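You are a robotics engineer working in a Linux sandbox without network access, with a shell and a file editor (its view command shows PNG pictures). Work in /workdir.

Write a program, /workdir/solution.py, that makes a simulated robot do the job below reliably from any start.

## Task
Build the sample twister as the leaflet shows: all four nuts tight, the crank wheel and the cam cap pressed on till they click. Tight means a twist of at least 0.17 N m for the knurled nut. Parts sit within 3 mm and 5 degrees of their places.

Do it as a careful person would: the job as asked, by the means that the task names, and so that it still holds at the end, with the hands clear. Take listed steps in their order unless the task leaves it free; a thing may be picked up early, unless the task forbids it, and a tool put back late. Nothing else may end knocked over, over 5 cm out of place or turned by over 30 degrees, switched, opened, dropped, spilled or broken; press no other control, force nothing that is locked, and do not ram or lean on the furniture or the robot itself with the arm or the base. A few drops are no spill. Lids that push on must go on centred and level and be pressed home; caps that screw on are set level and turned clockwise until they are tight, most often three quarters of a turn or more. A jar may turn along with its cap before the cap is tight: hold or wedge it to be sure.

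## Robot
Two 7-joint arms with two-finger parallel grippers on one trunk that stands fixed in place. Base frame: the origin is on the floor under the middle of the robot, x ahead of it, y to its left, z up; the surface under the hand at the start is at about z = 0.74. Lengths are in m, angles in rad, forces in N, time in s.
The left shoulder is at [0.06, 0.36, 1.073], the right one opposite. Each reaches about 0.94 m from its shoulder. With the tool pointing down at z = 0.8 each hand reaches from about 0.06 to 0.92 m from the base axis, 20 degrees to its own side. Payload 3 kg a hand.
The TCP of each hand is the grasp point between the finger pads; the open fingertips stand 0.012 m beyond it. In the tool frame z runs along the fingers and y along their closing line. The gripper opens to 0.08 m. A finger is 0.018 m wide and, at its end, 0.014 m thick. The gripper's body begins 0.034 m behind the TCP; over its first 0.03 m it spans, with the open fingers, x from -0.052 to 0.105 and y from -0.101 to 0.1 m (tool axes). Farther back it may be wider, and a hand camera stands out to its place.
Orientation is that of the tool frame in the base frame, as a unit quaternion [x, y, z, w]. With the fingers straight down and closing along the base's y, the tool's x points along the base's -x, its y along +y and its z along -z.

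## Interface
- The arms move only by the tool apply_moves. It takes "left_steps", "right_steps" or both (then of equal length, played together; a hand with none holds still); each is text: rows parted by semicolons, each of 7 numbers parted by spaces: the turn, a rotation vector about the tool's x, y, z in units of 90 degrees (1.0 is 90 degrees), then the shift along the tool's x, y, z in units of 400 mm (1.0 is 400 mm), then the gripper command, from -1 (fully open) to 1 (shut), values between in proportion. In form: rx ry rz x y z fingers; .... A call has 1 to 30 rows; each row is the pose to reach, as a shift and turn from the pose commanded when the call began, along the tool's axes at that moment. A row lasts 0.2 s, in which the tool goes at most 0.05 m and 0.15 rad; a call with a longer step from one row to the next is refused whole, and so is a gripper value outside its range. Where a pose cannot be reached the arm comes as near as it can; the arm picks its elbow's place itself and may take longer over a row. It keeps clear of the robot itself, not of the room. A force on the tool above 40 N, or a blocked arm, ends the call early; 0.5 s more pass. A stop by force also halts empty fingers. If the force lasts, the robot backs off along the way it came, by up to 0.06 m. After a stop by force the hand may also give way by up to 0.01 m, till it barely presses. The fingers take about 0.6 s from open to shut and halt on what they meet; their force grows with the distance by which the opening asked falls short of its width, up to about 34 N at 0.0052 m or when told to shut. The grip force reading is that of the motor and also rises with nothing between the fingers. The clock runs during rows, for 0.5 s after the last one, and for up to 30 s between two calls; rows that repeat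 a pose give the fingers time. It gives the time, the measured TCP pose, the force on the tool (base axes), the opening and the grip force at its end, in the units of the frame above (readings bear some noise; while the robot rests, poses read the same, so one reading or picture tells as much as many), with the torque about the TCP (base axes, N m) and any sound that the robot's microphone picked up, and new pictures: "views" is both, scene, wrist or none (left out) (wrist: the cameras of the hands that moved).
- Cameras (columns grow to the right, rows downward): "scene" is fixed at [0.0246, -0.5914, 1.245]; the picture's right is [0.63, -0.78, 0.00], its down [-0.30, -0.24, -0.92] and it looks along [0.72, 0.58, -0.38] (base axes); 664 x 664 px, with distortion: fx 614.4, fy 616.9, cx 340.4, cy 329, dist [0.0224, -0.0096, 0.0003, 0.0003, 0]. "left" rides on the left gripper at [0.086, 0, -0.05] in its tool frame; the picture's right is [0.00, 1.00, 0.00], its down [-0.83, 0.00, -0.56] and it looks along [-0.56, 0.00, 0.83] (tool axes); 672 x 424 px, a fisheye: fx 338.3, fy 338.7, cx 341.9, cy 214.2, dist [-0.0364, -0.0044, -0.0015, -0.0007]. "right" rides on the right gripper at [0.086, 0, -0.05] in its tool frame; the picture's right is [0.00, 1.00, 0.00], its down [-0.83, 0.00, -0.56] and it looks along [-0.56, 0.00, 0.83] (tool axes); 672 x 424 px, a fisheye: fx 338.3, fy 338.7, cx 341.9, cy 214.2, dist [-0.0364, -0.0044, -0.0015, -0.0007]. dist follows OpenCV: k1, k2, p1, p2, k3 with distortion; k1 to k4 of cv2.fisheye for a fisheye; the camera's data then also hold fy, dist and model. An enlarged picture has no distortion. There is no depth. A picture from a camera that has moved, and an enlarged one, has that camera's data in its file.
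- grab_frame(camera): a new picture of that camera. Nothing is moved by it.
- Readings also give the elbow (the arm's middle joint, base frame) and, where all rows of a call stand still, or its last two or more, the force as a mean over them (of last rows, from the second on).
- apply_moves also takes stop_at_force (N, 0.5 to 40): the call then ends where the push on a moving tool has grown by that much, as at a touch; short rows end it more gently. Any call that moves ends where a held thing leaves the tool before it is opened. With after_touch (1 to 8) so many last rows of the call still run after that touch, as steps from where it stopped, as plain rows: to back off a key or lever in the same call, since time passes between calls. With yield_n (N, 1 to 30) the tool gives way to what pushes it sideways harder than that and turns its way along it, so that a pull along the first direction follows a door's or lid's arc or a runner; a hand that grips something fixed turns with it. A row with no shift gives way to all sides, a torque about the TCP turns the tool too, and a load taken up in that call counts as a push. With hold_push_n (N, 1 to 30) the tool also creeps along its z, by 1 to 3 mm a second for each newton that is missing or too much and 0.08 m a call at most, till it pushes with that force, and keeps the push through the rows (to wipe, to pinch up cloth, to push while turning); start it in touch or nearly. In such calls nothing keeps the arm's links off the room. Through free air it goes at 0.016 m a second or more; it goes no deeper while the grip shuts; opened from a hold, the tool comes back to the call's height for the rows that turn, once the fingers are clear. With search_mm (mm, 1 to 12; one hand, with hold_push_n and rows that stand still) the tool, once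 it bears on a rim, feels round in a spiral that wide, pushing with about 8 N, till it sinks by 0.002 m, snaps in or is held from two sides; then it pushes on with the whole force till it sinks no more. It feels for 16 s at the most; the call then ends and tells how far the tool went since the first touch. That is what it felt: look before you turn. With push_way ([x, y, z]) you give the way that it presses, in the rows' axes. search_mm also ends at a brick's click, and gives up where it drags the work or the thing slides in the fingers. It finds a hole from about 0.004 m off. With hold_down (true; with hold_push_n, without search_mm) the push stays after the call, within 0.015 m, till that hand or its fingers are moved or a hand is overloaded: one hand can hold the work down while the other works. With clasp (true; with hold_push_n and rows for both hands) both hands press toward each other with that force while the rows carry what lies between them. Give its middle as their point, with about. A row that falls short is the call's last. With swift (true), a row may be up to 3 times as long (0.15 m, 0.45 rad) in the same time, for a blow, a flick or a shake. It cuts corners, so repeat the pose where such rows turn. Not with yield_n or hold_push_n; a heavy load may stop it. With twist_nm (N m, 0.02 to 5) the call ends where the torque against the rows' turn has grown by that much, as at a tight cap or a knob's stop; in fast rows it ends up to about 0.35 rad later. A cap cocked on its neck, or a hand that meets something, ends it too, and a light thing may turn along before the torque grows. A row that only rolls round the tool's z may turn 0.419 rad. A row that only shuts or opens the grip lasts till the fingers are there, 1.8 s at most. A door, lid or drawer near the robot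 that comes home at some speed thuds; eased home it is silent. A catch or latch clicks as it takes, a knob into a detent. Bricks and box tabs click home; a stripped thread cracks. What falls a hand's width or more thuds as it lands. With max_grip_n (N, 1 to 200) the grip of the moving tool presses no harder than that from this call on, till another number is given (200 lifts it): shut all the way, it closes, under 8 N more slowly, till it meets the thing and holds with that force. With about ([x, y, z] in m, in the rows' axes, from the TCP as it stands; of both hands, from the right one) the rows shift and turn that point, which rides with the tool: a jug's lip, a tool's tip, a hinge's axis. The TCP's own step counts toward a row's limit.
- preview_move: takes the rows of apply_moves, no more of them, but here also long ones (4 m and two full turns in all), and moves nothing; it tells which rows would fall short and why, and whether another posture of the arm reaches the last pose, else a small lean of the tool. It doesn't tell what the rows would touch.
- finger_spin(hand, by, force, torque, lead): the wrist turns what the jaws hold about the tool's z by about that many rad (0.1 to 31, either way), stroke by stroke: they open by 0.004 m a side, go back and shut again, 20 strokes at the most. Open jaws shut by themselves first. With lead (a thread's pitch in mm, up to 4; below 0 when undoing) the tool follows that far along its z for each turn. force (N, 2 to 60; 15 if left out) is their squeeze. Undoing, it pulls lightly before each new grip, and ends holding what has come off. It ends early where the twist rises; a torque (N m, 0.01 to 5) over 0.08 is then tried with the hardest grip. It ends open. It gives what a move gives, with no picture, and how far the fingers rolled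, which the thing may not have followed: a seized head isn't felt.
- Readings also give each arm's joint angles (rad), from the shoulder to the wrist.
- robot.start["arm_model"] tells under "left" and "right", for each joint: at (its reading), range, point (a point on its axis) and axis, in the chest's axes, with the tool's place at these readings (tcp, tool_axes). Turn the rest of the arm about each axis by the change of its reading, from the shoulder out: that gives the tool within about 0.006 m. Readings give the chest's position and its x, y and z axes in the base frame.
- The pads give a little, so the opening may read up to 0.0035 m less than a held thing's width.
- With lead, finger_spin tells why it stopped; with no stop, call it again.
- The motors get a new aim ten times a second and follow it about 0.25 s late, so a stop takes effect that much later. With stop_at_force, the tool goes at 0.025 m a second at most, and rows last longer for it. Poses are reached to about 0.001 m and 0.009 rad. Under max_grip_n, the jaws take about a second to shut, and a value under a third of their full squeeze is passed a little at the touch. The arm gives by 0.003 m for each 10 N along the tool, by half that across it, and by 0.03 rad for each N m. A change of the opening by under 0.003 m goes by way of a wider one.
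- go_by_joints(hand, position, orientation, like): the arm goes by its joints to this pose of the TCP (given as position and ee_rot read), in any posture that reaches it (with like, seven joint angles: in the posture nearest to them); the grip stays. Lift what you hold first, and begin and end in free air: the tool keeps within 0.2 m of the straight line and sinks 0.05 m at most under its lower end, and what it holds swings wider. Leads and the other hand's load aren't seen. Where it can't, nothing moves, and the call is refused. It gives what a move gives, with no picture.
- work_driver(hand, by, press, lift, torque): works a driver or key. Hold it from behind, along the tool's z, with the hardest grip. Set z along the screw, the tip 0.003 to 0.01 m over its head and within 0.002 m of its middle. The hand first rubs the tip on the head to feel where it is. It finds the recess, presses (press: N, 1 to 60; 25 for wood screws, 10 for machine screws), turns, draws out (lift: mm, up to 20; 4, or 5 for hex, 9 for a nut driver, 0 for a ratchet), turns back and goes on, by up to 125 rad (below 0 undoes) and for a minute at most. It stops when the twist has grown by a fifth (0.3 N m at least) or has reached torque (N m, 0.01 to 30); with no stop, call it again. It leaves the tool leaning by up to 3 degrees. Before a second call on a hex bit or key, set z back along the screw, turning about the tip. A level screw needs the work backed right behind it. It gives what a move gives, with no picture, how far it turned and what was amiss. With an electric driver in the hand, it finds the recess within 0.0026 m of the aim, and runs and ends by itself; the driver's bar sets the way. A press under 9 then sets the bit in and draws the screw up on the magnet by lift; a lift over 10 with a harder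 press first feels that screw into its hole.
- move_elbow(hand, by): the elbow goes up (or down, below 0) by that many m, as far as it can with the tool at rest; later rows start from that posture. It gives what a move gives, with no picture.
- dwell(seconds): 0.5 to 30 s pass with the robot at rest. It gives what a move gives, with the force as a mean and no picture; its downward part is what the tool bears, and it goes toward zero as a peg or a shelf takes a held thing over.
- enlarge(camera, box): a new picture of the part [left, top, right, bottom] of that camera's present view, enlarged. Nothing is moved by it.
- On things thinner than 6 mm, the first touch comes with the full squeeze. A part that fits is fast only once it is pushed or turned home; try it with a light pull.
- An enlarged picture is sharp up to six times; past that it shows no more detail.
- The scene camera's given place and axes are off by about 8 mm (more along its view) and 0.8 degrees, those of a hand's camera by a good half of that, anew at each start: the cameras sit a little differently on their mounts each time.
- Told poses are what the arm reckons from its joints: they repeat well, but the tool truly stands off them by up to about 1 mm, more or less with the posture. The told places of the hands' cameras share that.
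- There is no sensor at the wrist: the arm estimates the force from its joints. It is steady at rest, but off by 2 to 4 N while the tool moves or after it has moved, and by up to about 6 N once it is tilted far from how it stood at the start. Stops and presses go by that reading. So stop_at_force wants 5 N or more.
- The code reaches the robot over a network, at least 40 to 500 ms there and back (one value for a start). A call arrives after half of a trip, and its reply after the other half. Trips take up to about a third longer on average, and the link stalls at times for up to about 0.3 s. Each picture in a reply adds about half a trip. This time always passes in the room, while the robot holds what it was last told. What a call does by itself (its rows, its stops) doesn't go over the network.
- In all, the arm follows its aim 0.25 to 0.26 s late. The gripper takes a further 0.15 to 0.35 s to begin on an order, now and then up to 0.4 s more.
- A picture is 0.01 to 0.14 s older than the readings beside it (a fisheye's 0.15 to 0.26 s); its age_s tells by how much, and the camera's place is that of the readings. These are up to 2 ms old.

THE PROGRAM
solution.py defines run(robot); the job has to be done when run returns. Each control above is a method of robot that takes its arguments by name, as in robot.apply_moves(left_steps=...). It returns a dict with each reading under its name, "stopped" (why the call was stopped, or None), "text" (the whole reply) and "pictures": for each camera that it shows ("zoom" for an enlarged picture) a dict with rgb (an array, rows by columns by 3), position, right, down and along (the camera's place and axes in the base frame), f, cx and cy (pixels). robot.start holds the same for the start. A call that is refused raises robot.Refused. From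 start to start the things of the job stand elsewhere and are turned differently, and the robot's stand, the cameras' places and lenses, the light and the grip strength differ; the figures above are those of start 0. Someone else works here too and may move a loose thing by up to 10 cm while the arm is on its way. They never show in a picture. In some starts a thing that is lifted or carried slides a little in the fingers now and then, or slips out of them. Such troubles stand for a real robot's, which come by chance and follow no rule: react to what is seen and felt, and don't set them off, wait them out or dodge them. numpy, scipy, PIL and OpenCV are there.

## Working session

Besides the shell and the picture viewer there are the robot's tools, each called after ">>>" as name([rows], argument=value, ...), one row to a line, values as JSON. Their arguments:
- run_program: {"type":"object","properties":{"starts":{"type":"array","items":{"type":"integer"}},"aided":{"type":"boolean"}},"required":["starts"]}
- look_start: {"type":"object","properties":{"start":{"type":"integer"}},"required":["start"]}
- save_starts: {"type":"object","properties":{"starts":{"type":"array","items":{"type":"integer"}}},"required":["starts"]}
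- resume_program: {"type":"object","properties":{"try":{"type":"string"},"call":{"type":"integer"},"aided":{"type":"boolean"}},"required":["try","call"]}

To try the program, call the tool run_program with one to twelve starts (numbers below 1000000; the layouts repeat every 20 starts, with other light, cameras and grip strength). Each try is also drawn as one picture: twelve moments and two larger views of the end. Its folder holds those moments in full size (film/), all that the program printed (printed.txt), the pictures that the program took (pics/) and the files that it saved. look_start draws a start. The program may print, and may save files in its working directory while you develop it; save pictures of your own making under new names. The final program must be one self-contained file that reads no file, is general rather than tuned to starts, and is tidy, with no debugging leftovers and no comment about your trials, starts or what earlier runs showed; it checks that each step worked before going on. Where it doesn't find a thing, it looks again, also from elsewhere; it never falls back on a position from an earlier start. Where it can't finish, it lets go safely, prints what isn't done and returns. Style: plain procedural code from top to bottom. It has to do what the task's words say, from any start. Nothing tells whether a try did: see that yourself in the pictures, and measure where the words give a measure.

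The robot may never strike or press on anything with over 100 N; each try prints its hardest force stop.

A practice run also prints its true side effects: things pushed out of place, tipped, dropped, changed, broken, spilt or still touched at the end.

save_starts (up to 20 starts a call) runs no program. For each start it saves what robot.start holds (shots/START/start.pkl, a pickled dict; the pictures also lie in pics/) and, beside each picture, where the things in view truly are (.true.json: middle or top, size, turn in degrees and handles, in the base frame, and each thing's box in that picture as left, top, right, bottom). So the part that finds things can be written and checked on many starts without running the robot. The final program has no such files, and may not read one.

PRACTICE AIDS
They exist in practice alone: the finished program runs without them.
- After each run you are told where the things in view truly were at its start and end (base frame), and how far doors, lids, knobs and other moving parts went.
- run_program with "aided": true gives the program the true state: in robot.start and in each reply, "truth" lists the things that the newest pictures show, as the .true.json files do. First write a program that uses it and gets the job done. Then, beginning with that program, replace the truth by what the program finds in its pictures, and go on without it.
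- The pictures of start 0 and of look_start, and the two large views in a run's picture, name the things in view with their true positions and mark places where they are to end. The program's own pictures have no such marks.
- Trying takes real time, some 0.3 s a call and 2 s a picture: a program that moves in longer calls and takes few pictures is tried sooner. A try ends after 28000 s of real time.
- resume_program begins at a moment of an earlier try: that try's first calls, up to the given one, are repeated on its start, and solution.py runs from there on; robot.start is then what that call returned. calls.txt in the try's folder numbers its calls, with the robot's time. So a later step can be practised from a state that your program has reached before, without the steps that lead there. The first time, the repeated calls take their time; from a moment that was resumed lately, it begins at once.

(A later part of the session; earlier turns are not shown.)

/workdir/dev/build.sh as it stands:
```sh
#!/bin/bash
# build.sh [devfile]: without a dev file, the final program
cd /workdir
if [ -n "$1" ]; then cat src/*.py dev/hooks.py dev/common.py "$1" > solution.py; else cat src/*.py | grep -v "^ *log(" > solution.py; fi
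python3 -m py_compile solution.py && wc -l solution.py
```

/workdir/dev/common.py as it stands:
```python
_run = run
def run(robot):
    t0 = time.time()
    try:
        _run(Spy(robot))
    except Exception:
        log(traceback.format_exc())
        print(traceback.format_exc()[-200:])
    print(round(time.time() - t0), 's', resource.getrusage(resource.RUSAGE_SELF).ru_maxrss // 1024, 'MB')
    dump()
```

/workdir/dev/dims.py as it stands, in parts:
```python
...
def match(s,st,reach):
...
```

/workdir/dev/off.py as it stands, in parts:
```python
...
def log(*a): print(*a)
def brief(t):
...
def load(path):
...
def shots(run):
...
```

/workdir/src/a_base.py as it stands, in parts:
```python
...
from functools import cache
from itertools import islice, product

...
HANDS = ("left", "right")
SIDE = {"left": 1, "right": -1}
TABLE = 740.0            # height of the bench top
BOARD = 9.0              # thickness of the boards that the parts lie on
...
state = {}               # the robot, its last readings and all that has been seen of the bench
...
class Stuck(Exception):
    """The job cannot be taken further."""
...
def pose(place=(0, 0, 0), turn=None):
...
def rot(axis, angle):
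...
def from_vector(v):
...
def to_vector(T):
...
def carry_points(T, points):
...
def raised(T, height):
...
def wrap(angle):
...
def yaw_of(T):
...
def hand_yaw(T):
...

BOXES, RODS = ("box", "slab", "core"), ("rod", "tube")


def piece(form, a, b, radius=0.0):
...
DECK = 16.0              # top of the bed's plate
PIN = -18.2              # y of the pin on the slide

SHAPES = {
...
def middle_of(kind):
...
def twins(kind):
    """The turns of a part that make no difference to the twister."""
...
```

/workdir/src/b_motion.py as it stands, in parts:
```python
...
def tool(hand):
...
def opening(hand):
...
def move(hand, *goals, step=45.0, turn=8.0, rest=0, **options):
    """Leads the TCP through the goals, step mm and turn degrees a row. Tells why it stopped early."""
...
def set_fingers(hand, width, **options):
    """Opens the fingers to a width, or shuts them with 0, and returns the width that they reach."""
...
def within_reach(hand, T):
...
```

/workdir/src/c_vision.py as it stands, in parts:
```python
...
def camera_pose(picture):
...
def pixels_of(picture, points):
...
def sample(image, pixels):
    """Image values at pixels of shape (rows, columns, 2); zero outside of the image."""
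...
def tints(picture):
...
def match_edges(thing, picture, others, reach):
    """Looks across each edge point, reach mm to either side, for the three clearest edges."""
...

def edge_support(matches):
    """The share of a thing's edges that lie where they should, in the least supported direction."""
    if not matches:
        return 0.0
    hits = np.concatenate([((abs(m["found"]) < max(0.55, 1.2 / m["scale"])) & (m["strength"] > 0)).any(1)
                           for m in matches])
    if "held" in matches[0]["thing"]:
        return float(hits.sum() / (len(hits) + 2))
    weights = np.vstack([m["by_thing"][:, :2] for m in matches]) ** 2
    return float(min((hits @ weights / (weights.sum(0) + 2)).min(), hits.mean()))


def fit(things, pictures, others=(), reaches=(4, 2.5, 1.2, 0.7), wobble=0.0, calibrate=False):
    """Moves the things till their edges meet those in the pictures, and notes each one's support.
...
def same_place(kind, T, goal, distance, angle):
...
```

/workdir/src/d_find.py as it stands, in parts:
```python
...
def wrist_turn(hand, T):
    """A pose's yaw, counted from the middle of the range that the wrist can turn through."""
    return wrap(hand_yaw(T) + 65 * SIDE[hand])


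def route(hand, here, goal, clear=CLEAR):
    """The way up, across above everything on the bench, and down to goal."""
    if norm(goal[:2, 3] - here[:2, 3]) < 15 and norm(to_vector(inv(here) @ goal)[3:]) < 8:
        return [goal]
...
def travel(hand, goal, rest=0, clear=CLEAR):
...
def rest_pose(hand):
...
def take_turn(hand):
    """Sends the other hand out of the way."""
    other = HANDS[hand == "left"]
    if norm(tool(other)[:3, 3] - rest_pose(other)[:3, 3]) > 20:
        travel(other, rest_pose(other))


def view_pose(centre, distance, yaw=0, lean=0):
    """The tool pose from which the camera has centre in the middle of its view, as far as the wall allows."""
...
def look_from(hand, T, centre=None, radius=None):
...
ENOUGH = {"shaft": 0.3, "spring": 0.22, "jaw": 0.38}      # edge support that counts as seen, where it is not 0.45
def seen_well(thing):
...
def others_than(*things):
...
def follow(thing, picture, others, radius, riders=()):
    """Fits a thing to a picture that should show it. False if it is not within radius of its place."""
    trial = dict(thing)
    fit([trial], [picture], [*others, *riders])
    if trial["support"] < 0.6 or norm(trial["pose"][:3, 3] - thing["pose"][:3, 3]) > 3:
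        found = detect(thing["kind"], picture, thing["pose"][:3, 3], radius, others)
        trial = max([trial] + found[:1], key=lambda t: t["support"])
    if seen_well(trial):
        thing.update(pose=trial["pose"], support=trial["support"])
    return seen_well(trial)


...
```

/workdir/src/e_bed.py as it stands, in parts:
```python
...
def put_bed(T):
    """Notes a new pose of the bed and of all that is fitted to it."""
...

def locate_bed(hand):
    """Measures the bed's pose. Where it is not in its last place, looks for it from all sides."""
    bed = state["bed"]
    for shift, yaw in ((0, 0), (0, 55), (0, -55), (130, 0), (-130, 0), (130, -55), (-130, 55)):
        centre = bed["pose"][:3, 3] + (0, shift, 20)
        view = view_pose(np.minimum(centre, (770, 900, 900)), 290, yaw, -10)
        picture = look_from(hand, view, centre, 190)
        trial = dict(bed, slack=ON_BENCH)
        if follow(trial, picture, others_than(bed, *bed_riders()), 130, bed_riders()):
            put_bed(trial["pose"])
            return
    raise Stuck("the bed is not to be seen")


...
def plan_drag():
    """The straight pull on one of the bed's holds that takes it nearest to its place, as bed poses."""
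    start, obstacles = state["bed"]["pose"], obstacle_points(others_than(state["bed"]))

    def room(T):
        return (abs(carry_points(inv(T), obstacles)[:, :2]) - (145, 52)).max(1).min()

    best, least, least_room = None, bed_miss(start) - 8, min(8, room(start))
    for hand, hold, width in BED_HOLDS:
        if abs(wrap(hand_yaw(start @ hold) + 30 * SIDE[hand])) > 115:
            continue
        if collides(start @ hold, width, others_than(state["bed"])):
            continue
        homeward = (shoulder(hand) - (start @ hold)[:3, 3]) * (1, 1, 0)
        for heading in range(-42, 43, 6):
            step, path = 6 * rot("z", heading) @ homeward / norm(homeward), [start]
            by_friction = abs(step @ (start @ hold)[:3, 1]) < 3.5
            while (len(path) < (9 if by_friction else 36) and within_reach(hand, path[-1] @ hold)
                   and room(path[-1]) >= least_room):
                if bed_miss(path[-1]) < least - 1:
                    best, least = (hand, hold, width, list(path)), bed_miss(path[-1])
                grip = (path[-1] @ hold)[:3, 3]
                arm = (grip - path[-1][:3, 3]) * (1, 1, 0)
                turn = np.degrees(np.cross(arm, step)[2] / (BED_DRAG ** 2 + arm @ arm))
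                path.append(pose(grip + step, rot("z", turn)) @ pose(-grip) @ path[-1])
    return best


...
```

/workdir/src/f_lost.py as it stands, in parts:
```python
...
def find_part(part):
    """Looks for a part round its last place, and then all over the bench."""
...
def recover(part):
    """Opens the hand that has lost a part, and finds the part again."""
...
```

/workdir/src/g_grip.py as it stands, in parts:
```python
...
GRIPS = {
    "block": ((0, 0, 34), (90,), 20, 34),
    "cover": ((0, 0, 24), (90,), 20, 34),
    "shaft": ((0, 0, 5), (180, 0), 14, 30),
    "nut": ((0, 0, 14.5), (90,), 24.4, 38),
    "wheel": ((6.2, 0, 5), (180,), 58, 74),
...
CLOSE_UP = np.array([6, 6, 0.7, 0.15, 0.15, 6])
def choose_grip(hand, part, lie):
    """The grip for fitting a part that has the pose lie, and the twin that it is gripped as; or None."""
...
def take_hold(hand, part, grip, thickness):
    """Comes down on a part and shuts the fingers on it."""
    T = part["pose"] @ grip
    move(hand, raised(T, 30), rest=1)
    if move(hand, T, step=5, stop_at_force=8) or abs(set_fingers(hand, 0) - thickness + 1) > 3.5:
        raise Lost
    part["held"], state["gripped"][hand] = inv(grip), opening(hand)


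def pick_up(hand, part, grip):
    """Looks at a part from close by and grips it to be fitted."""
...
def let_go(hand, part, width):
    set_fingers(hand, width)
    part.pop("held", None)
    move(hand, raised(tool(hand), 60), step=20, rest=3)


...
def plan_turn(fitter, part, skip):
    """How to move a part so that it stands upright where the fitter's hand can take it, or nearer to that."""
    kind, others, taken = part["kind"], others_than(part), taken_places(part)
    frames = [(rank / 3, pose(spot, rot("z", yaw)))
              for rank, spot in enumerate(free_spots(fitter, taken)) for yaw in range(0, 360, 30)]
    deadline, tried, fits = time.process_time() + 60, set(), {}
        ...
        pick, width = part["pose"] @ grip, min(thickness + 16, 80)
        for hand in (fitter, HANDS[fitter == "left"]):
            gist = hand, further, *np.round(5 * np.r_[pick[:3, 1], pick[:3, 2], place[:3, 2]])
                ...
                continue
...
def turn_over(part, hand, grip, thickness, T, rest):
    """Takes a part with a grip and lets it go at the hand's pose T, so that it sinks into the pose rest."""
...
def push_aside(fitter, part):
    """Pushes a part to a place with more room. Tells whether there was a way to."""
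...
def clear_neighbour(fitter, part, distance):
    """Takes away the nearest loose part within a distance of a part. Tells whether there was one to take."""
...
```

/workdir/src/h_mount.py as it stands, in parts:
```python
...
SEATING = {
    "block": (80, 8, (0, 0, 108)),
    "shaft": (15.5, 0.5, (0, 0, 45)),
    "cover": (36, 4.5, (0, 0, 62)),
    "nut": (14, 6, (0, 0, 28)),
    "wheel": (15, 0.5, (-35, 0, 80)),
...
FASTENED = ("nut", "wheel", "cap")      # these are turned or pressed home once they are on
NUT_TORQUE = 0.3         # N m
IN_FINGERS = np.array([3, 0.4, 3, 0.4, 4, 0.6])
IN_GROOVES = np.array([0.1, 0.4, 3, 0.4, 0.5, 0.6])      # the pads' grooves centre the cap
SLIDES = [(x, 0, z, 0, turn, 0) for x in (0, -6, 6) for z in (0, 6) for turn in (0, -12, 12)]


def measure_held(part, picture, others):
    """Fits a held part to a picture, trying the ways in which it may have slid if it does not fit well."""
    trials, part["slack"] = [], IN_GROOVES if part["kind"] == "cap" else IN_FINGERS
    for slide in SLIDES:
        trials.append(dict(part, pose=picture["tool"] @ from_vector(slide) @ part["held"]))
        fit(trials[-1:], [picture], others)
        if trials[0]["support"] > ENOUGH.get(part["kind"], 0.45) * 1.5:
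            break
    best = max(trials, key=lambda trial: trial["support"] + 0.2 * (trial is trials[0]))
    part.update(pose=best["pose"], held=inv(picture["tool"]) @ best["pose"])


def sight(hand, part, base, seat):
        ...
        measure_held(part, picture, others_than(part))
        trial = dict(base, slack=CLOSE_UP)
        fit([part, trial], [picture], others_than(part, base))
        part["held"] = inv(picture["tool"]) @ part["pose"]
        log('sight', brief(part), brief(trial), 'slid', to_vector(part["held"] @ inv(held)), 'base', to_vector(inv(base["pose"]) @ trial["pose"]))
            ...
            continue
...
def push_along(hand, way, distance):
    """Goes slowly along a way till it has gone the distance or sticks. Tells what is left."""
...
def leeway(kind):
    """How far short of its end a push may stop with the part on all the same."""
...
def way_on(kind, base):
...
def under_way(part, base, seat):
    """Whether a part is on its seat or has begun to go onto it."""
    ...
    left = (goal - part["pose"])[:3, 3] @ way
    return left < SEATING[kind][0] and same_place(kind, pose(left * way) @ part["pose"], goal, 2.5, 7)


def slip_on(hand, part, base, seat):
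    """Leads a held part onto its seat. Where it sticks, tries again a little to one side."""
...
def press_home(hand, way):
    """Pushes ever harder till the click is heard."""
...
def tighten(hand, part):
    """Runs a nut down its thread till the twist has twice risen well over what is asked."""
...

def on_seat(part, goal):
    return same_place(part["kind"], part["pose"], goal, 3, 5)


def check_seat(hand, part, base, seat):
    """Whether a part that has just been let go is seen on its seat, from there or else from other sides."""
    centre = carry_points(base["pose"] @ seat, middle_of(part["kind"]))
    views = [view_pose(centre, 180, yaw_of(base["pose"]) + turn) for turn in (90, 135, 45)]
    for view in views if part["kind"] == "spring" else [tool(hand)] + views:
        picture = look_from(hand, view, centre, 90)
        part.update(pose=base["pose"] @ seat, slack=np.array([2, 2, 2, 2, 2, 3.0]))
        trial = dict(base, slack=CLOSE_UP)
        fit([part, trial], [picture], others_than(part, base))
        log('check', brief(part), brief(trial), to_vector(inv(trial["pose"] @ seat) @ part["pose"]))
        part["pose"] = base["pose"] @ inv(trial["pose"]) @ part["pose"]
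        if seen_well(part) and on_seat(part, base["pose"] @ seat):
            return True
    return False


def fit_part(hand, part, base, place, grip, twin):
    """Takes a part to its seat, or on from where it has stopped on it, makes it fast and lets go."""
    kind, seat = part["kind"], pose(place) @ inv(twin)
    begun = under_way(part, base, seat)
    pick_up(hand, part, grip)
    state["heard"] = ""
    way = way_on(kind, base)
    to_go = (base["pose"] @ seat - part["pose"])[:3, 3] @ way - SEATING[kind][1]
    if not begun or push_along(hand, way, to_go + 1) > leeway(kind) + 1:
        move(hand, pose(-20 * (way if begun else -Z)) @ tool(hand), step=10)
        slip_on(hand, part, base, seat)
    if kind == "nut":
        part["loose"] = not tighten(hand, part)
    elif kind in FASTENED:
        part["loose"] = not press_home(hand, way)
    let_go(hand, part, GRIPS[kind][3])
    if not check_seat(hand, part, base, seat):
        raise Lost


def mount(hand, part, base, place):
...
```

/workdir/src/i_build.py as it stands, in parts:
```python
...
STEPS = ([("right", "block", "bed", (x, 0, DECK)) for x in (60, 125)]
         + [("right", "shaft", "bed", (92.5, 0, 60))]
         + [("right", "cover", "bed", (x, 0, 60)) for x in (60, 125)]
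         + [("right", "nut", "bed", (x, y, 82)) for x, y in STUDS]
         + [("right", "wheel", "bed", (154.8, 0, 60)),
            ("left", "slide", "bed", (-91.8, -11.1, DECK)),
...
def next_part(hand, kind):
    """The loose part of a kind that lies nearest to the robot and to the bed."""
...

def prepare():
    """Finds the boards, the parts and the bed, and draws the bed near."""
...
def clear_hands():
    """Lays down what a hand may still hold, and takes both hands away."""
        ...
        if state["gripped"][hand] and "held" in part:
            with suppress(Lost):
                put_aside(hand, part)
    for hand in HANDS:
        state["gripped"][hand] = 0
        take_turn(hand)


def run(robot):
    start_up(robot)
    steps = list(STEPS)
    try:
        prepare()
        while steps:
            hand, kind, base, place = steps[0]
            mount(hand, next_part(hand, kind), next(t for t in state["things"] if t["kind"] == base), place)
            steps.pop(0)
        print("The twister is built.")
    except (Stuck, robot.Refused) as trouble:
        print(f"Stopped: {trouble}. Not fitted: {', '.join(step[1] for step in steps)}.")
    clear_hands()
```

View /workdir/pics/a.png

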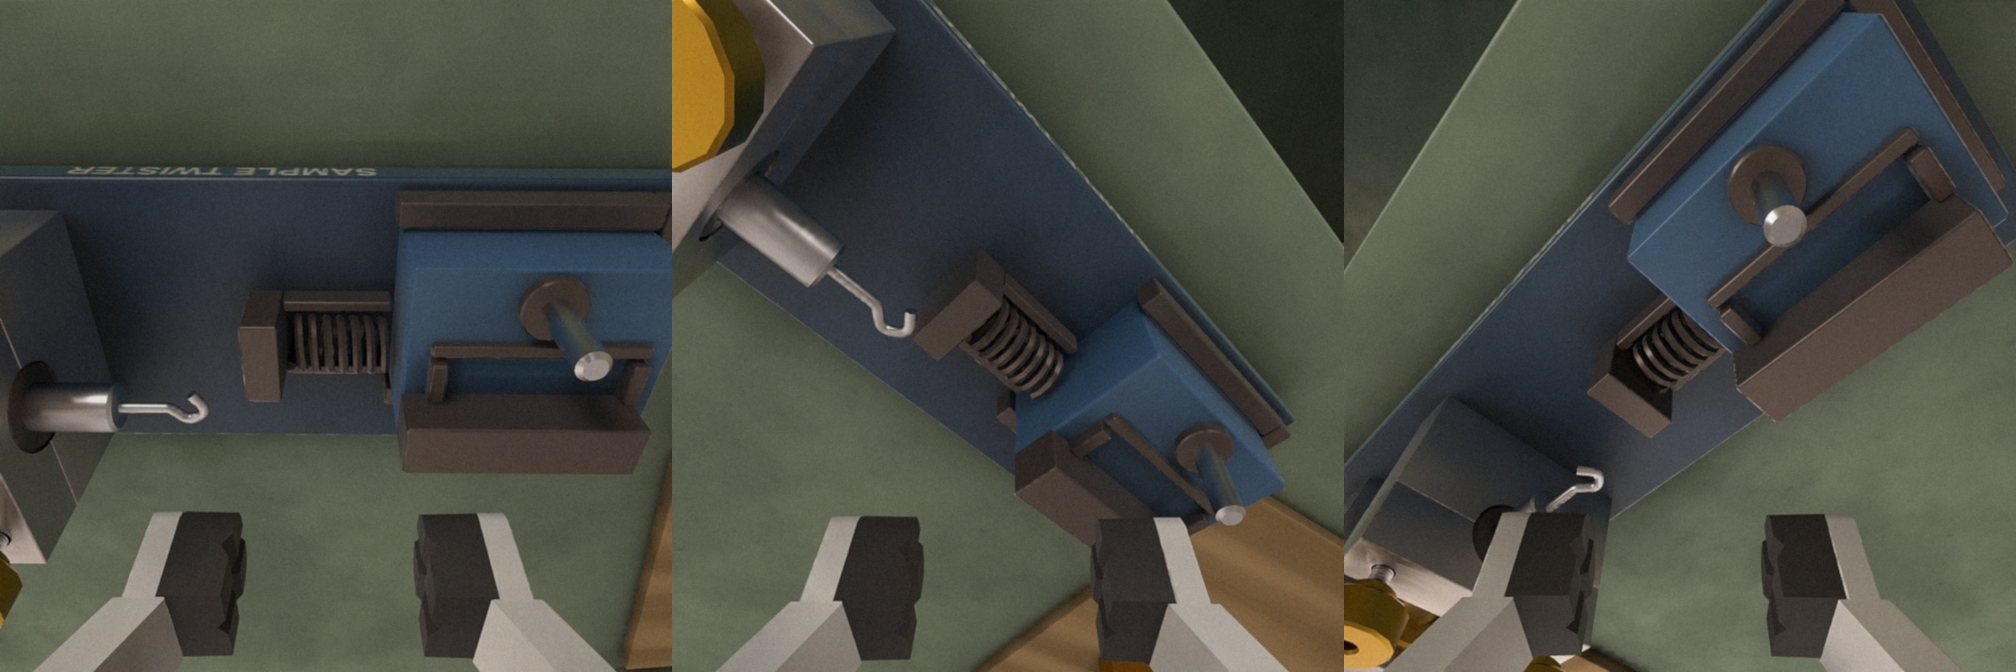

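```bash
cd /workdir && python3 - <<'E'
def sub(f,a,b):
    p='src/'+f; s=open(p).read(); assert s.count(a)==1,(f,a,s.count(a)); open(p,'w').write(s.replace(a,b))
sub('d_find.py','''    """A pose's yaw, counted from the middle of the range that the wrist can turn through."""
    return wrap(hand_yaw(T) + 65 * SIDE[hand])
''','''    """A pose's yaw, counted from the middle of the range that the wrist can turn through.

    Of the pose that the hand is in, the last joint tells which end of that range it is nearer to."""
    joint = SIDE[hand] * (np.degrees(state["readings"][hand + "_joint angles"][6]) + 45)
    near = joint if np.allclose(T, tool(hand)) else 0
    return near + wrap(hand_yaw(T) + 65 * SIDE[hand] - near)
''')
sub('d_find.py','''    other = HANDS[hand == "left"]
    if norm(tool(other)[:3, 3] - rest_pose(other)[:3, 3]) > 20:
        travel(other, rest_pose(other))
''','''    other = OTHER[hand]
    for _ in range(3):
        if norm(tool(other)[:3, 3] - rest_pose(other)[:3, 3]) < 20:
            return
        travel(other, rest_pose(other))
    raise Stuck(f"the {other} hand cannot get out of the way")
''')
sub('a_base.py','''SIDE = {"left": 1, "right": -1}
''','''OTHER = {"left": "right", "right": "left"}
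SIDE = {"left": 1, "right": -1}
''')
sub('g_grip.py','(fitter, HANDS[fitter == "left"])','(fitter, OTHER[fitter])')
sub('d_find.py','''        thing.update(pose=trial["pose"], support=trial["support"])
    return seen_well(trial)
''','''        poses = [trial["pose"] @ twin for twin in twins(thing["kind"])]
        thing.update(pose=max(poses, key=lambda T: np.trace(inv(thing["pose"]) @ T)), support=trial["support"])
    return seen_well(trial)
''')
sub('e_bed.py','''        if abs(wrap(hand_yaw(start @ hold) + 30 * SIDE[hand])) > 115:
            continue
''','')
sub('e_bed.py','''            while (len(path) < (9 if by_friction else 36) and within_reach(hand, path[-1] @ hold)
                   and room(path[-1]) >= least_room):''','''            while (len(path) < (9 if by_friction else 36) and within_reach(hand, path[-1] @ hold)
                   and abs(wrap(hand_yaw(path[-1] @ hold) + 30 * SIDE[hand])) < 115 and room(path[-1]) >= least_room):''')
sub('g_grip.py','''    T = part["pose"] @ grip
    move(hand, raised(T, 30), rest=1)
    if move(''','''    T = part["pose"] @ grip
    if norm(to_vector(inv(tool(hand)) @ T)[3:]) > 20 or move(hand, raised(T, 30), rest=1):
        raise Lost
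    if move(''')
sub('h_mount.py','''IN_FINGERS = np.array([3, 0.4, 3, 0.4, 4, 0.6])
IN_GROOVES = np.array([0.1, 0.4, 3, 0.4, 0.5, 0.6])      # the pads' grooves centre the cap
SLIDES = [(x, 0, z, 0, turn, 0) for x in (0, -6, 6) for z in (0, 6) for turn in (0, -12, 12)]
''','''STEADY = np.array([3, 3, 0.7, 0.15, 0.15, 0.1])      # the slack of what a part is fitted to
ON_SEAT = np.array([2, 2, 2, 2, 2, 3.0])

# The slack of a held part. The pads' grooves centre the cap, and the lever's hub can roll between them.
IN_FINGERS = {kind: np.array([3, 0.4, 3, 0.4, 4, 0.6]) for kind in SEATING}
IN_FINGERS.update(cap=np.array([0.1, 0.4, 3, 0.4, 0.5, 0.6]), lever=np.array([3, 0.4, 3, 1, 4, 6]))
SLIDES = [(x, 0, z, 0, turn, 0) for x in (0, -6, 6) for z in (0, 6) for turn in (0, -12, 12)]


def swings(kind):
    """The turns about its own z that a part may have made unnoticed."""
    return [pose(turn=rot("z", yaw)) for yaw in ((0, -12, 12, -24, 24) if kind == "lever" else (0,))]
''')
sub('h_mount.py','''    trials, part["slack"] = [], IN_GROOVES if part["kind"] == "cap" else IN_FINGERS
    for slide in SLIDES:
        trials.append(dict(part, pose=picture["tool"] @ from_vector(slide) @ part["held"]))
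        fit(trials[-1:], [picture], others)
        if trials[0]["support"] > ENOUGH.get(part["kind"], 0.45) * 1.5:
            break
''','''    trials, part["slack"] = [], IN_FINGERS[part["kind"]]
    for slide, swing in product(SLIDES, swings(part["kind"])):
        trials.append(dict(part, pose=picture["tool"] @ from_vector(slide) @ part["held"] @ swing))
        fit(trials[-1:], [picture], others)
        if trials[0]["support"] > ENOUGH.get(part["kind"], 0.45) * 1.5:
            break
''')
sub('h_mount.py','''        trial = dict(base, slack=CLOSE_UP)
        fit([part, trial], [picture], others_than(part, base))
        part["held"] = inv''','''        trial = dict(base, slack=STEADY)
        fit([part, trial], [picture], others_than(part, base))
        part["held"] = inv''')
sub('h_mount.py','''            locate_bed(hand)
            continue''','''            locate_bed(OTHER[hand])
            take_turn(hand)
            continue''')
E
cat > dev/t12.py <<'E'
exec(open('/workdir/dev/off.py').read())
import re
# refit the wheel's sight picture with various yaw slacks
for run in ['025_start140','025_start130','023_start121','022_start114','023_start124','023_start118','023_start116','022_start100']:
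    d=load(f'runs/{run}/shots.pkl'); S=d['shots']; 
    for l in open(f'runs/{run}/log.txt'):
        m=re.search(r'picture (\d+)',l)
        if m: i=int(m[1])
        if '] sight wheel' in l: break
    p=S[i]; out=[]
    for yaw in (6,0.3,0.15,0.1,0.05):
        th=[dict(t) for t in p['things']]; bed=[t for t in th if t['kind']=='bed'][0]; w=[t for t in th if t['kind']=='wheel'][0]
        w['pose']=p['after'][0]['pose']; b0=bed['pose']; bed['slack']=np.array([3,3,.7,.15,.15,yaw])
        fit([bed],[p],[t for t in th if t is not bed])
        v=to_vector(inv(b0@pose((155,0,60)))@bed['pose']@pose((155,0,60)))
        out.append(f"{v[1]:5.1f} {v[2]:4.1f} yaw{v[5]:5.2f} s{bed['support']:.2f}")
    print(run,' | '.join(out))
E
python3 dev/t12.py
```

```text
025_start140   1.2 -0.6 yaw 1.82 s0.57 |   0.4 -0.7 yaw-0.09 s0.76 |   0.5 -0.7 yaw-0.04 s0.75 |   0.5 -0.7 yaw-0.03 s0.75 |   0.5 -0.7 yaw-0.01 s0.76
025_start130  -0.2  0.5 yaw-1.05 s0.57 |   0.2  0.4 yaw-0.10 s0.56 |   0.2  0.4 yaw-0.06 s0.56 |   0.2  0.4 yaw-0.03 s0.56 |   0.2  0.4 yaw-0.01 s0.56
023_start121   1.1 -0.2 yaw 0.21 s0.65 |   1.0 -0.2 yaw 0.16 s0.64 |   0.9 -0.2 yaw 0.09 s0.66 |   0.9 -0.2 yaw 0.05 s0.66 |   0.9 -0.2 yaw 0.02 s0.64
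022_start114   0.4  0.9 yaw 0.16 s0.67 |   0.4  1.0 yaw 0.12 s0.67 |   0.3  1.0 yaw 0.07 s0.73 |   0.3  1.0 yaw 0.04 s0.74 |   0.2  1.0 yaw 0.02 s0.74
023_start124   1.3 -1.0 yaw 0.19 s0.73 |   1.2 -1.1 yaw 0.14 s0.70 |   1.2 -1.0 yaw 0.08 s0.71 |   1.0 -0.9 yaw 0.04 s0.69 |   0.9 -0.6 yaw 0.01 s0.67
023_start118   1.0 -1.0 yaw 0.02 s0.80 |   0.9 -0.8 yaw 0.01 s0.80 |   1.0 -1.1 yaw 0.01 s0.78 |   1.0 -1.1 yaw 0.01 s0.80 |   1.0 -1.0 yaw 0.00 s0.80
023_start116  -1.0  0.5 yaw-0.05 s0.72 |  -1.0  0.5 yaw-0.04 s0.71 |  -1.0  0.5 yaw-0.02 s0.73 |  -1.0  0.5 yaw-0.01 s0.71 |  -1.0  0.5 yaw-0.00 s0.71
022_start100   1.2 -0.8 yaw 0.24 s0.73 |   1.1 -0.8 yaw 0.18 s0.71 |   1.1 -0.7 yaw 0.10 s0.68 |   1.0 -0.8 yaw 0.05 s0.67 |   1.0 -0.8 yaw 0.01 s0.68
```

```bash
cd /workdir && python3 - <<'E'
def sub(f,a,b):
    p='src/'+f; s=open(p).read(); assert s.count(a)==1,(f,a,s.count(a)); open(p,'w').write(s.replace(a,b))
sub('h_mount.py','0.15, 0.15, 0.1])','0.15, 0.15, 0.3])')
s=open('src/h_mount.py').read()
i=s.index('def on_seat(')
s=s[:i]+'''def on_seat(part, goal):
    return same_place(part["kind"], part["pose"], goal, 3, 3.5 if part["kind"] == "lever" else 5)


def coil_contrast(picture, T):
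    """How strongly the turns of a spring at pose T show as stripes, in the fainter of its halves."""
    along = np.arange(-60, 60) * COIL_PITCH / 20
    facing = carry_points(inv(T), camera_pose(picture)[:3, 3]) * (0, 1, 1)
    pixels = pixels_of(picture, carry_points(T, along[:, None] * X + 9.3 * facing / norm(facing)))
    halves = sample(tints(picture)[..., 2], pixels.reshape(2, -1, 2))
    return abs(np.fft.rfft(halves)[:, 3]).min() / 30


def measure_seated(part, base, seat, picture):
    """Measures a part against base in a picture, starting from its seat. Tells whether it is seen."""
    kind, others = part["kind"], others_than(part, base)
    trials = [[dict(base, slack=STEADY), dict(part, pose=base["pose"] @ seat @ swing, slack=ON_SEAT)]
              for swing in swings(kind)]
    if kind == "spring":      # its outline does not show against the channel that it lies in
        fit(trials[0][:1], [picture], others + trials[0][1:])
        part["pose"] = base["pose"] @ seat
        log('check', 'spring(|%.2f)' % coil_contrast(picture, trials[0][0]["pose"] @ seat), brief(trials[0][0]))
        return coil_contrast(picture, trials[0][0]["pose"] @ seat) > 0.22
    for trial in trials:
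        fit(trial, [picture], others)
    seen_base, seen_part = max(trials, key=lambda trial: trial[1]["support"])
    log('check', brief(seen_part), brief(seen_base), to_vector(inv(seen_base["pose"] @ seat) @ seen_part["pose"]))
    part["pose"] = base["pose"] @ inv(seen_base["pose"]) @ seen_part["pose"]
    return seen_well(seen_part)


def check_seat(hand, part, base, seat):
    """Whether a part is seen on its seat, from where the hand is or else from other sides."""
    goal = base["pose"] @ seat
    centre = carry_points(goal, middle_of(part["kind"]))
    views = [view_pose(centre, 180, yaw_of(base["pose"]) + turn) for turn in (90, 135, 45)]
    return any(measure_seated(part, base, seat, look_from(hand, view, centre, 90)) and on_seat(part, goal)
               for view in (views if part["kind"] == "spring" else [tool(hand)] + views))


def fit_part(hand, part, base, place, grip, twin):
    """Takes a part to its seat, or on from where it has stopped on it, makes it fast and lets go."""
    kind, seat = part["kind"], pose(place) @ inv(twin)
    begun = under_way(part, base, seat)
    pick_up(hand, part, grip)
    state["heard"] = ""
    way = way_on(kind, base)
    left = (base["pose"] @ seat - part["pose"])[:3, 3] @ way
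    if begun and kind == "lever":
        move(hand, pose(tool(hand)[:3, 3], (base["pose"] @ seat @ grip)[:3, :3]), turn=3)
    if not begun or push_along(hand, way, left - SEATING[kind][1] + 1) > leeway(kind) + 1:
        move(hand, pose(-20 * (way if begun else -Z)) @ tool(hand), step=10)
        slip_on(hand, part, base, seat)
    if kind == "nut":
        part["loose"] = not tighten(hand, part)
    elif kind in FASTENED:
        part["loose"] = not press_home(hand, way)
    let_go(hand, part, GRIPS[kind][3])
    if not check_seat(hand, part, base, seat):
        raise Lost


def mount(hand, part, base, place):
    """Fetches a part and fits it at a place on base, wherever it has got to meanwhile."""
    part["loose"] = part["kind"] in FASTENED
    failures = 0
    log('=====', part["kind"])
    if part["astray"]:
        find_part(part)
    for _ in range(20):
        if on_seat(part, base["pose"] @ pose(place)) and not part["loose"]:
            part["fitted"] = True
            return
        try:
            if grip := choose_grip(hand, part, part["pose"]):
                fit_part(hand, part, base, place, *grip)
            elif plan := plan_turn(hand, part, failures // 2 % 3):
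                turn_over(part, *plan)
            elif not (clear_neighbour(hand, part, 35) or push_aside(hand, part) or clear_neighbour(hand, part, 110)):
                raise Stuck(f"a {part['kind']} lies where it cannot be taken")
        except Lost:
            log('LOST', part["kind"])
            failures += 1
            give_up(part)
            if failures % 2 == 0:
                locate_bed(hand)
            if not (part["kind"] == "spring" and check_seat(hand, dict(part), base, pose(place))):
                find_part(part)
    raise Stuck(f"a {part['kind']} could not be fitted")
'''+'\n\n'
open('src/h_mount.py','w').write(s)
E
grep -n "recover(\|4\.6" src/*.py
```

```text
src/a_base.py:130:    return lines(*[(way * (17.2 - 4.6 * a / np.pi / 2), -way * 9.3 * np.sin(a), -9.3 * np.cos(a))
src/a_base.py:134:HOOK = [(-65, 0, 0), (-80, 0, 0), (-85, 4.6, 0), (-90, 1, 0), (-87.5, -5, 0)]
src/f_lost.py:206:def recover(part):
src/g_grip.py:322:                recover(other)
```

```bash
cd /workdir && python3 - <<'E'
def sub(f,a,b):
    p='src/'+f; s=open(p).read(); assert s.count(a)==1,(f,a,s.count(a)); open(p,'w').write(s.replace(a,b))
sub('h_mount.py','''    kind, others = part["kind"], others_than(part, base)
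    trials = [[dict(base, slack=STEADY), dict(part, pose=base["pose"] @ seat @ swing, slack=ON_SEAT)]
              for swing in swings(kind)]
    if kind == "spring":      # its outline does not show against the channel that it lies in
        fit(trials[0][:1], [picture], others + trials[0][1:])
        part["pose"] = base["pose"] @ seat
        log('check', 'spring(|%.2f)' % coil_contrast(picture, trials[0][0]["pose"] @ seat), brief(trials[0][0]))
        return coil_contrast(picture, trials[0][0]["pose"] @ seat) > 0.22
    for trial in trials:
        fit(trial, [picture], others)
    seen_base, seen_part = max(trials, key=lambda trial: trial[1]["support"])
    log('check', brief(seen_part), brief(seen_base), to_vector(inv(seen_base["pose"] @ seat) @ seen_part["pose"]))
    part["pose"] = base["pose"] @ inv(seen_base["pose"]) @ seen_part["pose"]
    return seen_well(seen_part)
''','''    trials = [[dict(base, slack=STEADY), dict(part, pose=base["pose"] @ seat @ swing, slack=ON_SEAT)]
              for swing in swings(part["kind"])]
    for trial in trials:
        fit(trial, [picture], others_than(part, base))
    seen_base, seen_part = max(trials, key=lambda trial: trial[1]["support"])
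    if part["kind"] == "spring":      # its outline does not show against the channel that it lies in
        seen_part["pose"] = seen_base["pose"] @ seat
        seen_part["support"] = coil_contrast(picture, seen_part["pose"])
    log('check', brief(seen_part), brief(seen_base), to_vector(inv(seen_base["pose"] @ seat) @ seen_part["pose"]))
    if seen_well(seen_part):
        part["pose"] = base["pose"] @ inv(seen_base["pose"]) @ seen_part["pose"]
    return seen_well(seen_part)
''')
sub('h_mount.py','give_up(part)','release(part)')
sub('h_mount.py','check_seat(hand, dict(part), base','check_seat(hand, part, base')
sub('h_mount.py','''    return left < SEATING[kind][0] and same_place(kind, pose(left * way) @ part["pose"], goal, 2.5, 7)
''','''    angle = 90 if kind == "lever" else 7
    return left < SEATING[kind][0] and same_place(kind, pose(left * way) @ part["pose"], goal, 2.5, angle)
''')
sub('f_lost.py','''def recover(part):
    """Opens the hand that has lost a part, and finds the part again."""''','''def release(part):
    """Opens the hand that has lost a part."""''')
sub('f_lost.py','''    part.pop("held", None)
    find_part(part)
''','''    part.pop("held", None)
''')
sub('g_grip.py','''                recover(other)
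''','''                release(other)
                find_part(other)
''')
sub('a_base.py','17.2 - 4.6 * a','17.2 - COIL_PITCH * a')
sub('a_base.py','''PIN = -18.2              # y of the pin on the slide
''','''PIN = -18.2              # y of the pin on the slide
''')
sub('a_base.py','''BOXES, RODS = ("box", "slab", "core"), ("rod", "tube")
''','''BOXES, RODS = ("box", "slab", "core"), ("rod", "tube")
COIL_PITCH = 4.6
''')
sub('i_build.py','''def prepare():''','''def thing_of(kind):
    return next(thing for thing in state["things"] if thing["kind"] == kind)


def confirm(hand, kind, base, place):
    """Looks once more at a part that has been fitted, and sets it right if need be."""
    if not check_seat(hand, thing_of(kind), thing_of(base), pose(place)):
        find_part(thing_of(kind))
        mount(hand, thing_of(kind), thing_of(base), place)


def prepare():''')
sub('i_build.py','''    steps = list(STEPS)
    try:
        prepare()
        while steps:
            hand, kind, base, place = steps[0]
            mount(hand, next_part(hand, kind), next(t for t in state["things"] if t["kind"] == base), place)
            steps.pop(0)
        print("The twister is built.")
    except (Stuck, robot.Refused) as trouble:
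        print(f"Stopped: {trouble}. Not fitted: {', '.join(step[1] for step in steps)}.")
    clear_hands()''','''    to_fit = [kind for _, kind, _, _ in STEPS]
    try:
        prepare()
        for hand, steps in groupby(STEPS, key=lambda step: step[0]):
            locate_bed(hand)
            for _, kind, base, place in steps:
                mount(hand, next_part(hand, kind), thing_of(base), place)
                to_fit.remove(kind)
        to_fit.append("lever")      # it is free to swing while the cap is put on
        confirm(*STEPS[-2])
        print("The twister is built.")
    except (Stuck, robot.Refused) as trouble:
        print(f"Stopped: {trouble}. Not fitted: {', '.join(to_fit)}.")
    clear_hands()''')
sub('i_build.py','''        state["gripped"][hand] = 0
        take_turn(hand)''','''        state["gripped"][hand] = 0
        with suppress(Stuck):
            take_turn(hand)''')
sub('i_build.py','with suppress(Lost):','with suppress(Lost, Stuck):')
sub('a_base.py','import islice, product','import groupby, islice, product')
E
cat dev/lab.py; python3 - <<'E'
import re
print(open('/workdir/src/i_build.py').read()[-1900:])
E
```

```text
def tighten(hand, part): return True
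SEATING['nut'] = (8, 0, (0, 0, 22))
STEPS = [(h, k, b, (p[0], p[1], 88) if k == 'nut' else p) for h, k, b, p in STEPS]
_sight = sight
RNG = np.random.default_rng(int(time.time() * 1000) % 100000)
def sight(hand, part, base, seat):
    if not part.get('dropped') and RNG.random() < SHARE:
        part['dropped'] = True
        hover = base["pose"] @ pose(SEATING[part["kind"]][2]) @ seat @ inv(part["held"])
        way = route(hand, tool(hand), hover); share = RNG.uniform(0, 1.2)
        place = way[0][:3, 3] + min(share, 1) * (way[-2] - way[0])[:3, 3]
        if RNG.random() < 0.5:
            place = tool(hand)[:3, 3] + (RNG.normal() * 4, RNG.normal() * 4, RNG.uniform(25, 110))
            move(hand, hand_pose(place, hand_yaw(tool(hand)), RNG.uniform(-LEAN, LEAN)))
        else: travel(hand, hand_pose(place, hand_yaw(tool(hand)), RNG.uniform(-LEAN, LEAN)))
        log('DROP', part['kind'], place)
        set_fingers(hand, opening(hand) + 8); move(hand, tool(hand), rest=4); state['gripped'][hand] = 10
        raise Lost
    _sight(hand, part, base, seat)
_follow_ok = can_follow
def can_follow(hand, goals):
    state['calls'] += 1
    try: r = state["robot"].preview_move(**{hand + "_steps": rows_text(hand, tool(hand), goals)})
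    except state['robot'].Refused as e: log('preview refused', e); return False
    T = goals[-1]; ok = "every row is in reach" in r["text"]
    log('preview', hand, len(goals), T[:3, 3].round(), T[:3, 2], round(hand_yaw(T)), r['text'][:200].replace('\n', ' '))
    return ok
SHARE, LEAN = 0.8, 15
_mount = mount
def mount(hand, part, base, place):
    if state.get('skip' + hand): return
    try: _mount(hand, part, base, place)
    except Stuck as e:
        log('STUCK', e); print('STUCK', e); state['skip' + hand] = True; clear_hands()
        if hand == 'right': STEPS[:] = STEPS

rt that has been fitted, and sets it right if need be."""
    if not check_seat(hand, thing_of(kind), thing_of(base), pose(place)):
        find_part(thing_of(kind))
        mount(hand, thing_of(kind), thing_of(base), place)


def prepare():
    """Finds the boards, the parts and the bed, and draws the bed near."""
    if not any(survey_bench(x) for x in (600, 560, 650)):
        raise Stuck("the two boards are not to be seen")
    for board in state["boards"]:
        if not any(survey_board(board, yaw) for yaw in (0, 25, -25)):
            raise Stuck("the parts on a board are not to be seen")
    state["cradles"] = [surface_points(thing)[::4] for thing in others_than() if thing["kind"] in AXIS_HEIGHT]
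    state["bed"] = new_thing("bed", pose((840, 40, TABLE), rot("z", -90)))
    state["things"].append(state["bed"])
    draw_bed_near()


def clear_hands():
    """Lays down what a hand may still hold, and takes both hands away."""
    for hand, part in product(HANDS, state["things"]):
        if state["gripped"][hand] and "held" in part:
            with suppress(Lost, Stuck):
                put_aside(hand, part)
    for hand in HANDS:
        state["gripped"][hand] = 0
        with suppress(Stuck):
            take_turn(hand)


def run(robot):
    start_up(robot)
    to_fit = [kind for _, kind, _, _ in STEPS]
    try:
        prepare()
        for hand, steps in groupby(STEPS, key=lambda step: step[0]):
            locate_bed(hand)
            for _, kind, base, place in steps:
                mount(hand, next_part(hand, kind), thing_of(base), place)
                to_fit.remove(kind)
        to_fit.append("lever")      # it is free to swing while the cap is put on
        confirm(*STEPS[-2])
        print("The twister is built.")
    except (Stuck, robot.Refused) as trouble:
        print(f"Stopped: {trouble}. Not fitted: {', '.join(to_fit)}.")
    clear_hands()
```

```bash
cd /workdir && python3 - <<'E'
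def sub(f,a,b):
    p='src/'+f; s=open(p).read(); assert s.count(a)==1,(f,a,s.count(a)); open(p,'w').write(s.replace(a,b))
sub('e_bed.py','''            put_bed(trial["pose"])
''','''            log('located', brief(bed), brief(trial))
            put_bed(trial["pose"])
''')
E
cat > dev/t13.py <<'E'
exec(open('/workdir/dev/off.py').read())
import re
log=lambda *a:None
for run in ['023_start121','022_start114','023_start124','023_start118','023_start116','022_start100','022_start102']:
    d=load(f'runs/{run}/shots.pkl'); S=d['shots']; idx={}
    for l in open(f'runs/{run}/log.txt'):
        m=re.search(r'picture (\d+)',l)
        if m: i=int(m[1])
        for k in ('sight lever','check lever','check cap'):
            if '] '+k in l: idx[k]=i
    out=[]
    p=S[idx['sight lever']]; true=p['after'][0]['pose']; t0=time.time()
    for yaw in (0,5,-10,17,-28):
        state['things']=th=[dict(t) for t in p['things']]; lv=[t for t in th if t['kind']=='lever'][0]
        lv['held']=inv(p['tool'])@true@pose(turn=rot('z',yaw))
        measure_held(lv,p,others_than(lv)); out.append('%.1f'%to_vector(inv(true)@lv['pose'])[5])
    out.append('%.0fs |'%(time.time()-t0))
    for k in ('check lever','check cap'):
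      p=S[idx[k]]
      for yaw in (0,5,-10,17,-28,45):
        state['things']=th=[dict(t) for t in p['things']]; lv=[t for t in th if t['kind']=='lever'][0]; sl=[t for t in th if t['kind']=='slide'][0]
        if k=='check cap':
            [t for t in th if t['kind']=='cap'][0]['pose']=sl['pose']@pose((0,PIN,52.5))
        lv.pop('held',None)
        seat=pose((0,PIN,39.1),rot('z',yaw))
        ok=measure_seated(lv,sl,seat,p); out.append(f"{yaw_of(inv(sl['pose'])@lv['pose']):.1f}{'' if ok else 'x'}")
      out.append('|')
    print(run,*out)
E
python3 dev/t13.py
```

```text
023_start121 -0.1 -0.0 -0.1 -0.1 -0.1 12s | -0.2 6.9 -0.2 6.9 -0.2 -0.0x | -0.3 -0.3x -0.3 -0.3x -0.3 -0.3x |
022_start114 -0.1 -0.1 0.0 -0.2 -0.1 13s | -0.1 -0.1 -0.1 -0.1 -0.1 -0.9x | -0.1 -0.1 -0.1 -0.1 -0.1 -0.2x |
023_start124 -0.1 -0.1 0.0 17.3 -0.1 13s | 0.3 0.4 0.4 0.4 0.3 -0.2x | 0.6 0.6 0.6 0.6 0.6 0.4x |
023_start118 0.0 0.0 0.0 0.0 -0.0 10s | -0.3 -0.3 -0.3 -0.3 -0.3 0.0x | -0.4 3.0 -0.4 3.0 -0.4 -0.4x |
023_start116 0.0 -0.0 0.0 0.5 0.0 13s | 0.2 0.2 0.2 0.2 0.2 0.1x | 0.3 0.4x 0.3 0.4x 0.3 0.4x |
022_start100 -0.3 -0.2 -0.1 18.4 -0.3 12s | -0.4 3.0 -0.4 3.0 -0.5 57.7 | -0.6 -0.6 -0.6 -0.6 -0.6 -0.7x |
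022_start102 0.1 0.2 0.2 17.5 0.1 12s | 0.4 0.4 0.4 0.4 0.4 0.2x | 0.2 0.2 0.2 0.2 0.2 0.4x |
```

```bash
cd /workdir && python3 - <<'E'
def sub(f,a,b):
    p='src/'+f; s=open(p).read(); assert s.count(a)==1,(f,a,s.count(a)); open(p,'w').write(s.replace(a,b))
sub('h_mount.py','''def swings(kind):
    """The turns about its own z that a part may have made unnoticed."""
    return [pose(turn=rot("z", yaw)) for yaw in ((0, -12, 12, -24, 24) if kind == "lever" else (0,))]
''','''def find_handle(lever, picture, others):
    """Swings the lever round its hub to where the picture shows its handle."""
    trials = [dict(lever, pose=lever["pose"] @ pose(turn=rot("z", yaw))) for yaw in range(-90, 91)]
    matches = [match for trial in trials if (match := match_edges(trial, picture, others, 1.2))]
    if matches:
        lever["pose"] = max(matches, key=lambda match: edge_hits(match).sum())["thing"]["pose"]
    fit([lever], [picture], others)
''')
sub('h_mount.py','''    for slide, swing in product(SLIDES, swings(part["kind"])):
        trials.append(dict(part, pose=picture["tool"] @ from_vector(slide) @ part["held"] @ swing))
        fit(trials[-1:], [picture], others)
''','''    for slide in SLIDES:
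        trials.append(dict(part, pose=picture["tool"] @ from_vector(slide) @ part["held"]))
        fit(trials[-1:], [picture], others)
        if part["kind"] == "lever":
            find_handle(trials[-1], picture, others)
''')
sub('h_mount.py','''    trials = [[dict(base, slack=STEADY), dict(part, pose=base["pose"] @ seat @ swing, slack=ON_SEAT)]
              for swing in swings(part["kind"])]
    for trial in trials:
        fit(trial, [picture], others_than(part, base))
    seen_base, seen_part = max(trials, key=lambda trial: trial[1]["support"])
    if part''','''    seen_base, seen_part = dict(base, slack=STEADY), dict(part, pose=base["pose"] @ seat, slack=ON_SEAT)
    fit([seen_part, seen_base], [picture], others_than(part, base))
    if part["kind"] == "lever":
        find_handle(seen_part, picture, others_than(part))
    if part''')
sub('c_vision.py','''def edge_support(matches):''','''def edge_hits(match):
    """Which of the edge points have an edge of the picture right on them."""
    return ((abs(match["found"]) < max(0.55, 1.2 / match["scale"])) & (match["strength"] > 0)).any(1)


def edge_support(matches):''')
sub('c_vision.py','''    hits = np.concatenate([((abs(m["found"]) < max(0.55, 1.2 / m["scale"])) & (m["strength"] > 0)).any(1)
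                           for m in matches])
''','''    hits = np.concatenate([edge_hits(match) for match in matches])
''')
E
python3 dev/t13.py
```

```text
023_start121 -0.1 -0.1 -0.2 -0.0 -0.2 6s | -0.2 -0.2 -0.2 -0.2 -0.2 -0.2 | -0.3 -0.3 -0.3 -0.3 -0.3 -0.3 |
022_start114 -0.2 -0.1 -0.2 -0.0 -0.3 6s | -0.1 -0.1 -0.1 -0.1 -0.1 -0.1 | -0.1 -0.1 -0.1 -0.1 -0.1 -0.2 |
023_start124 -0.1 -0.1 -0.2 0.1 -0.1 6s | 0.3 0.3 0.4 0.4 0.4 0.3 | 0.6 0.6 0.6 0.6 0.6 0.5 |
023_start118 0.0 0.0 -0.0 0.0 -0.0 7s | -0.3 -0.3 -0.3 -0.3 -0.3 -0.3 | -0.4 -0.4 -0.4 -0.4 -0.4 -0.4 |
023_start116 0.0 -0.0 -0.1 0.1 0.0 6s | 0.2 0.2 0.2 0.2 0.2 0.2 | 0.3 0.3 0.3 0.3 0.3 0.3 |
022_start100 -0.4 -0.3 -0.5 -0.1 -0.7 5s | -0.5 -0.5 -0.5 -0.5 -0.5 -0.5 | -0.6 -0.6 -0.6 -0.6 -0.6 -0.7 |
022_start102 0.1 0.2 0.1 0.2 0.1 6s | 0.4 0.4 0.4 0.4 0.4 0.3 | 0.2 0.2 0.2 0.2 0.2 0.2 |
```

```bash
cd /workdir && cat > dev/lab2.py <<'E'
def tighten(hand, part): return True
SEATING['nut'] = (8, 0, (0, 0, 22))
STEPS = [(h, k, b, (p[0], p[1], 88) if k == 'nut' else p) for h, k, b, p in STEPS]
RNG = np.random.default_rng(int(time.time() * 1000) % 100000)
_sight = sight
def sight(hand, part, base, seat):
    if part['kind'] in ('slide', 'wheel', 'jaw', 'cover') and not part.get('spoilt'):
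        part['spoilt'] = True; log('DROP bed estimate')
        put_bed(pose((RNG.normal() * 6, RNG.normal() * 6, 0)) @ state['bed']['pose'] @ pose(turn=rot('z', RNG.normal() * 2)))
    _sight(hand, part, base, seat)
_slip_on = slip_on
def slip_on(hand, part, base, seat):
    if part['kind'] == 'spring' and not part.get('dropped'):
        part['dropped'] = True; sight(hand, part, base, seat)
        T = base['pose'] @ seat @ inv(part['held'])
        move(hand, raised(T, 62)); move(hand, raised(T, RNG.uniform(8, 30)), step=5); log('DROP spring')
        set_fingers(hand, opening(hand) + 8); move(hand, tool(hand), rest=4); state['gripped'][hand] = 10
        raise Lost
    _slip_on(hand, part, base, seat)
    if part['kind'] == 'lever' and not part.get('turned'):
        part['turned'] = True; a = RNG.choice([-1, 1]) * RNG.uniform(6, 30); log('DROP lever turned', a)
        move(hand, tool(hand) @ pose(turn=rot('z', a)), turn=3)
_confirm = confirm
def confirm(hand, kind, base, place):
    lever = thing_of('lever'); grip, twin = choose_grip(hand, lever, lever['pose']); keep = lever['pose']
    pick_up(hand, lever, grip); a = RNG.choice([-1, 1]) * RNG.uniform(6, 30); log('DROP lever turned', a)
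    move(hand, tool(hand) @ pose(turn=rot('z', a)), turn=3); let_go(hand, lever, 44)
    _confirm(hand, kind, base, place)
E
dev/build.sh dev/lab2.py
```

```text
2068 solution.py
```

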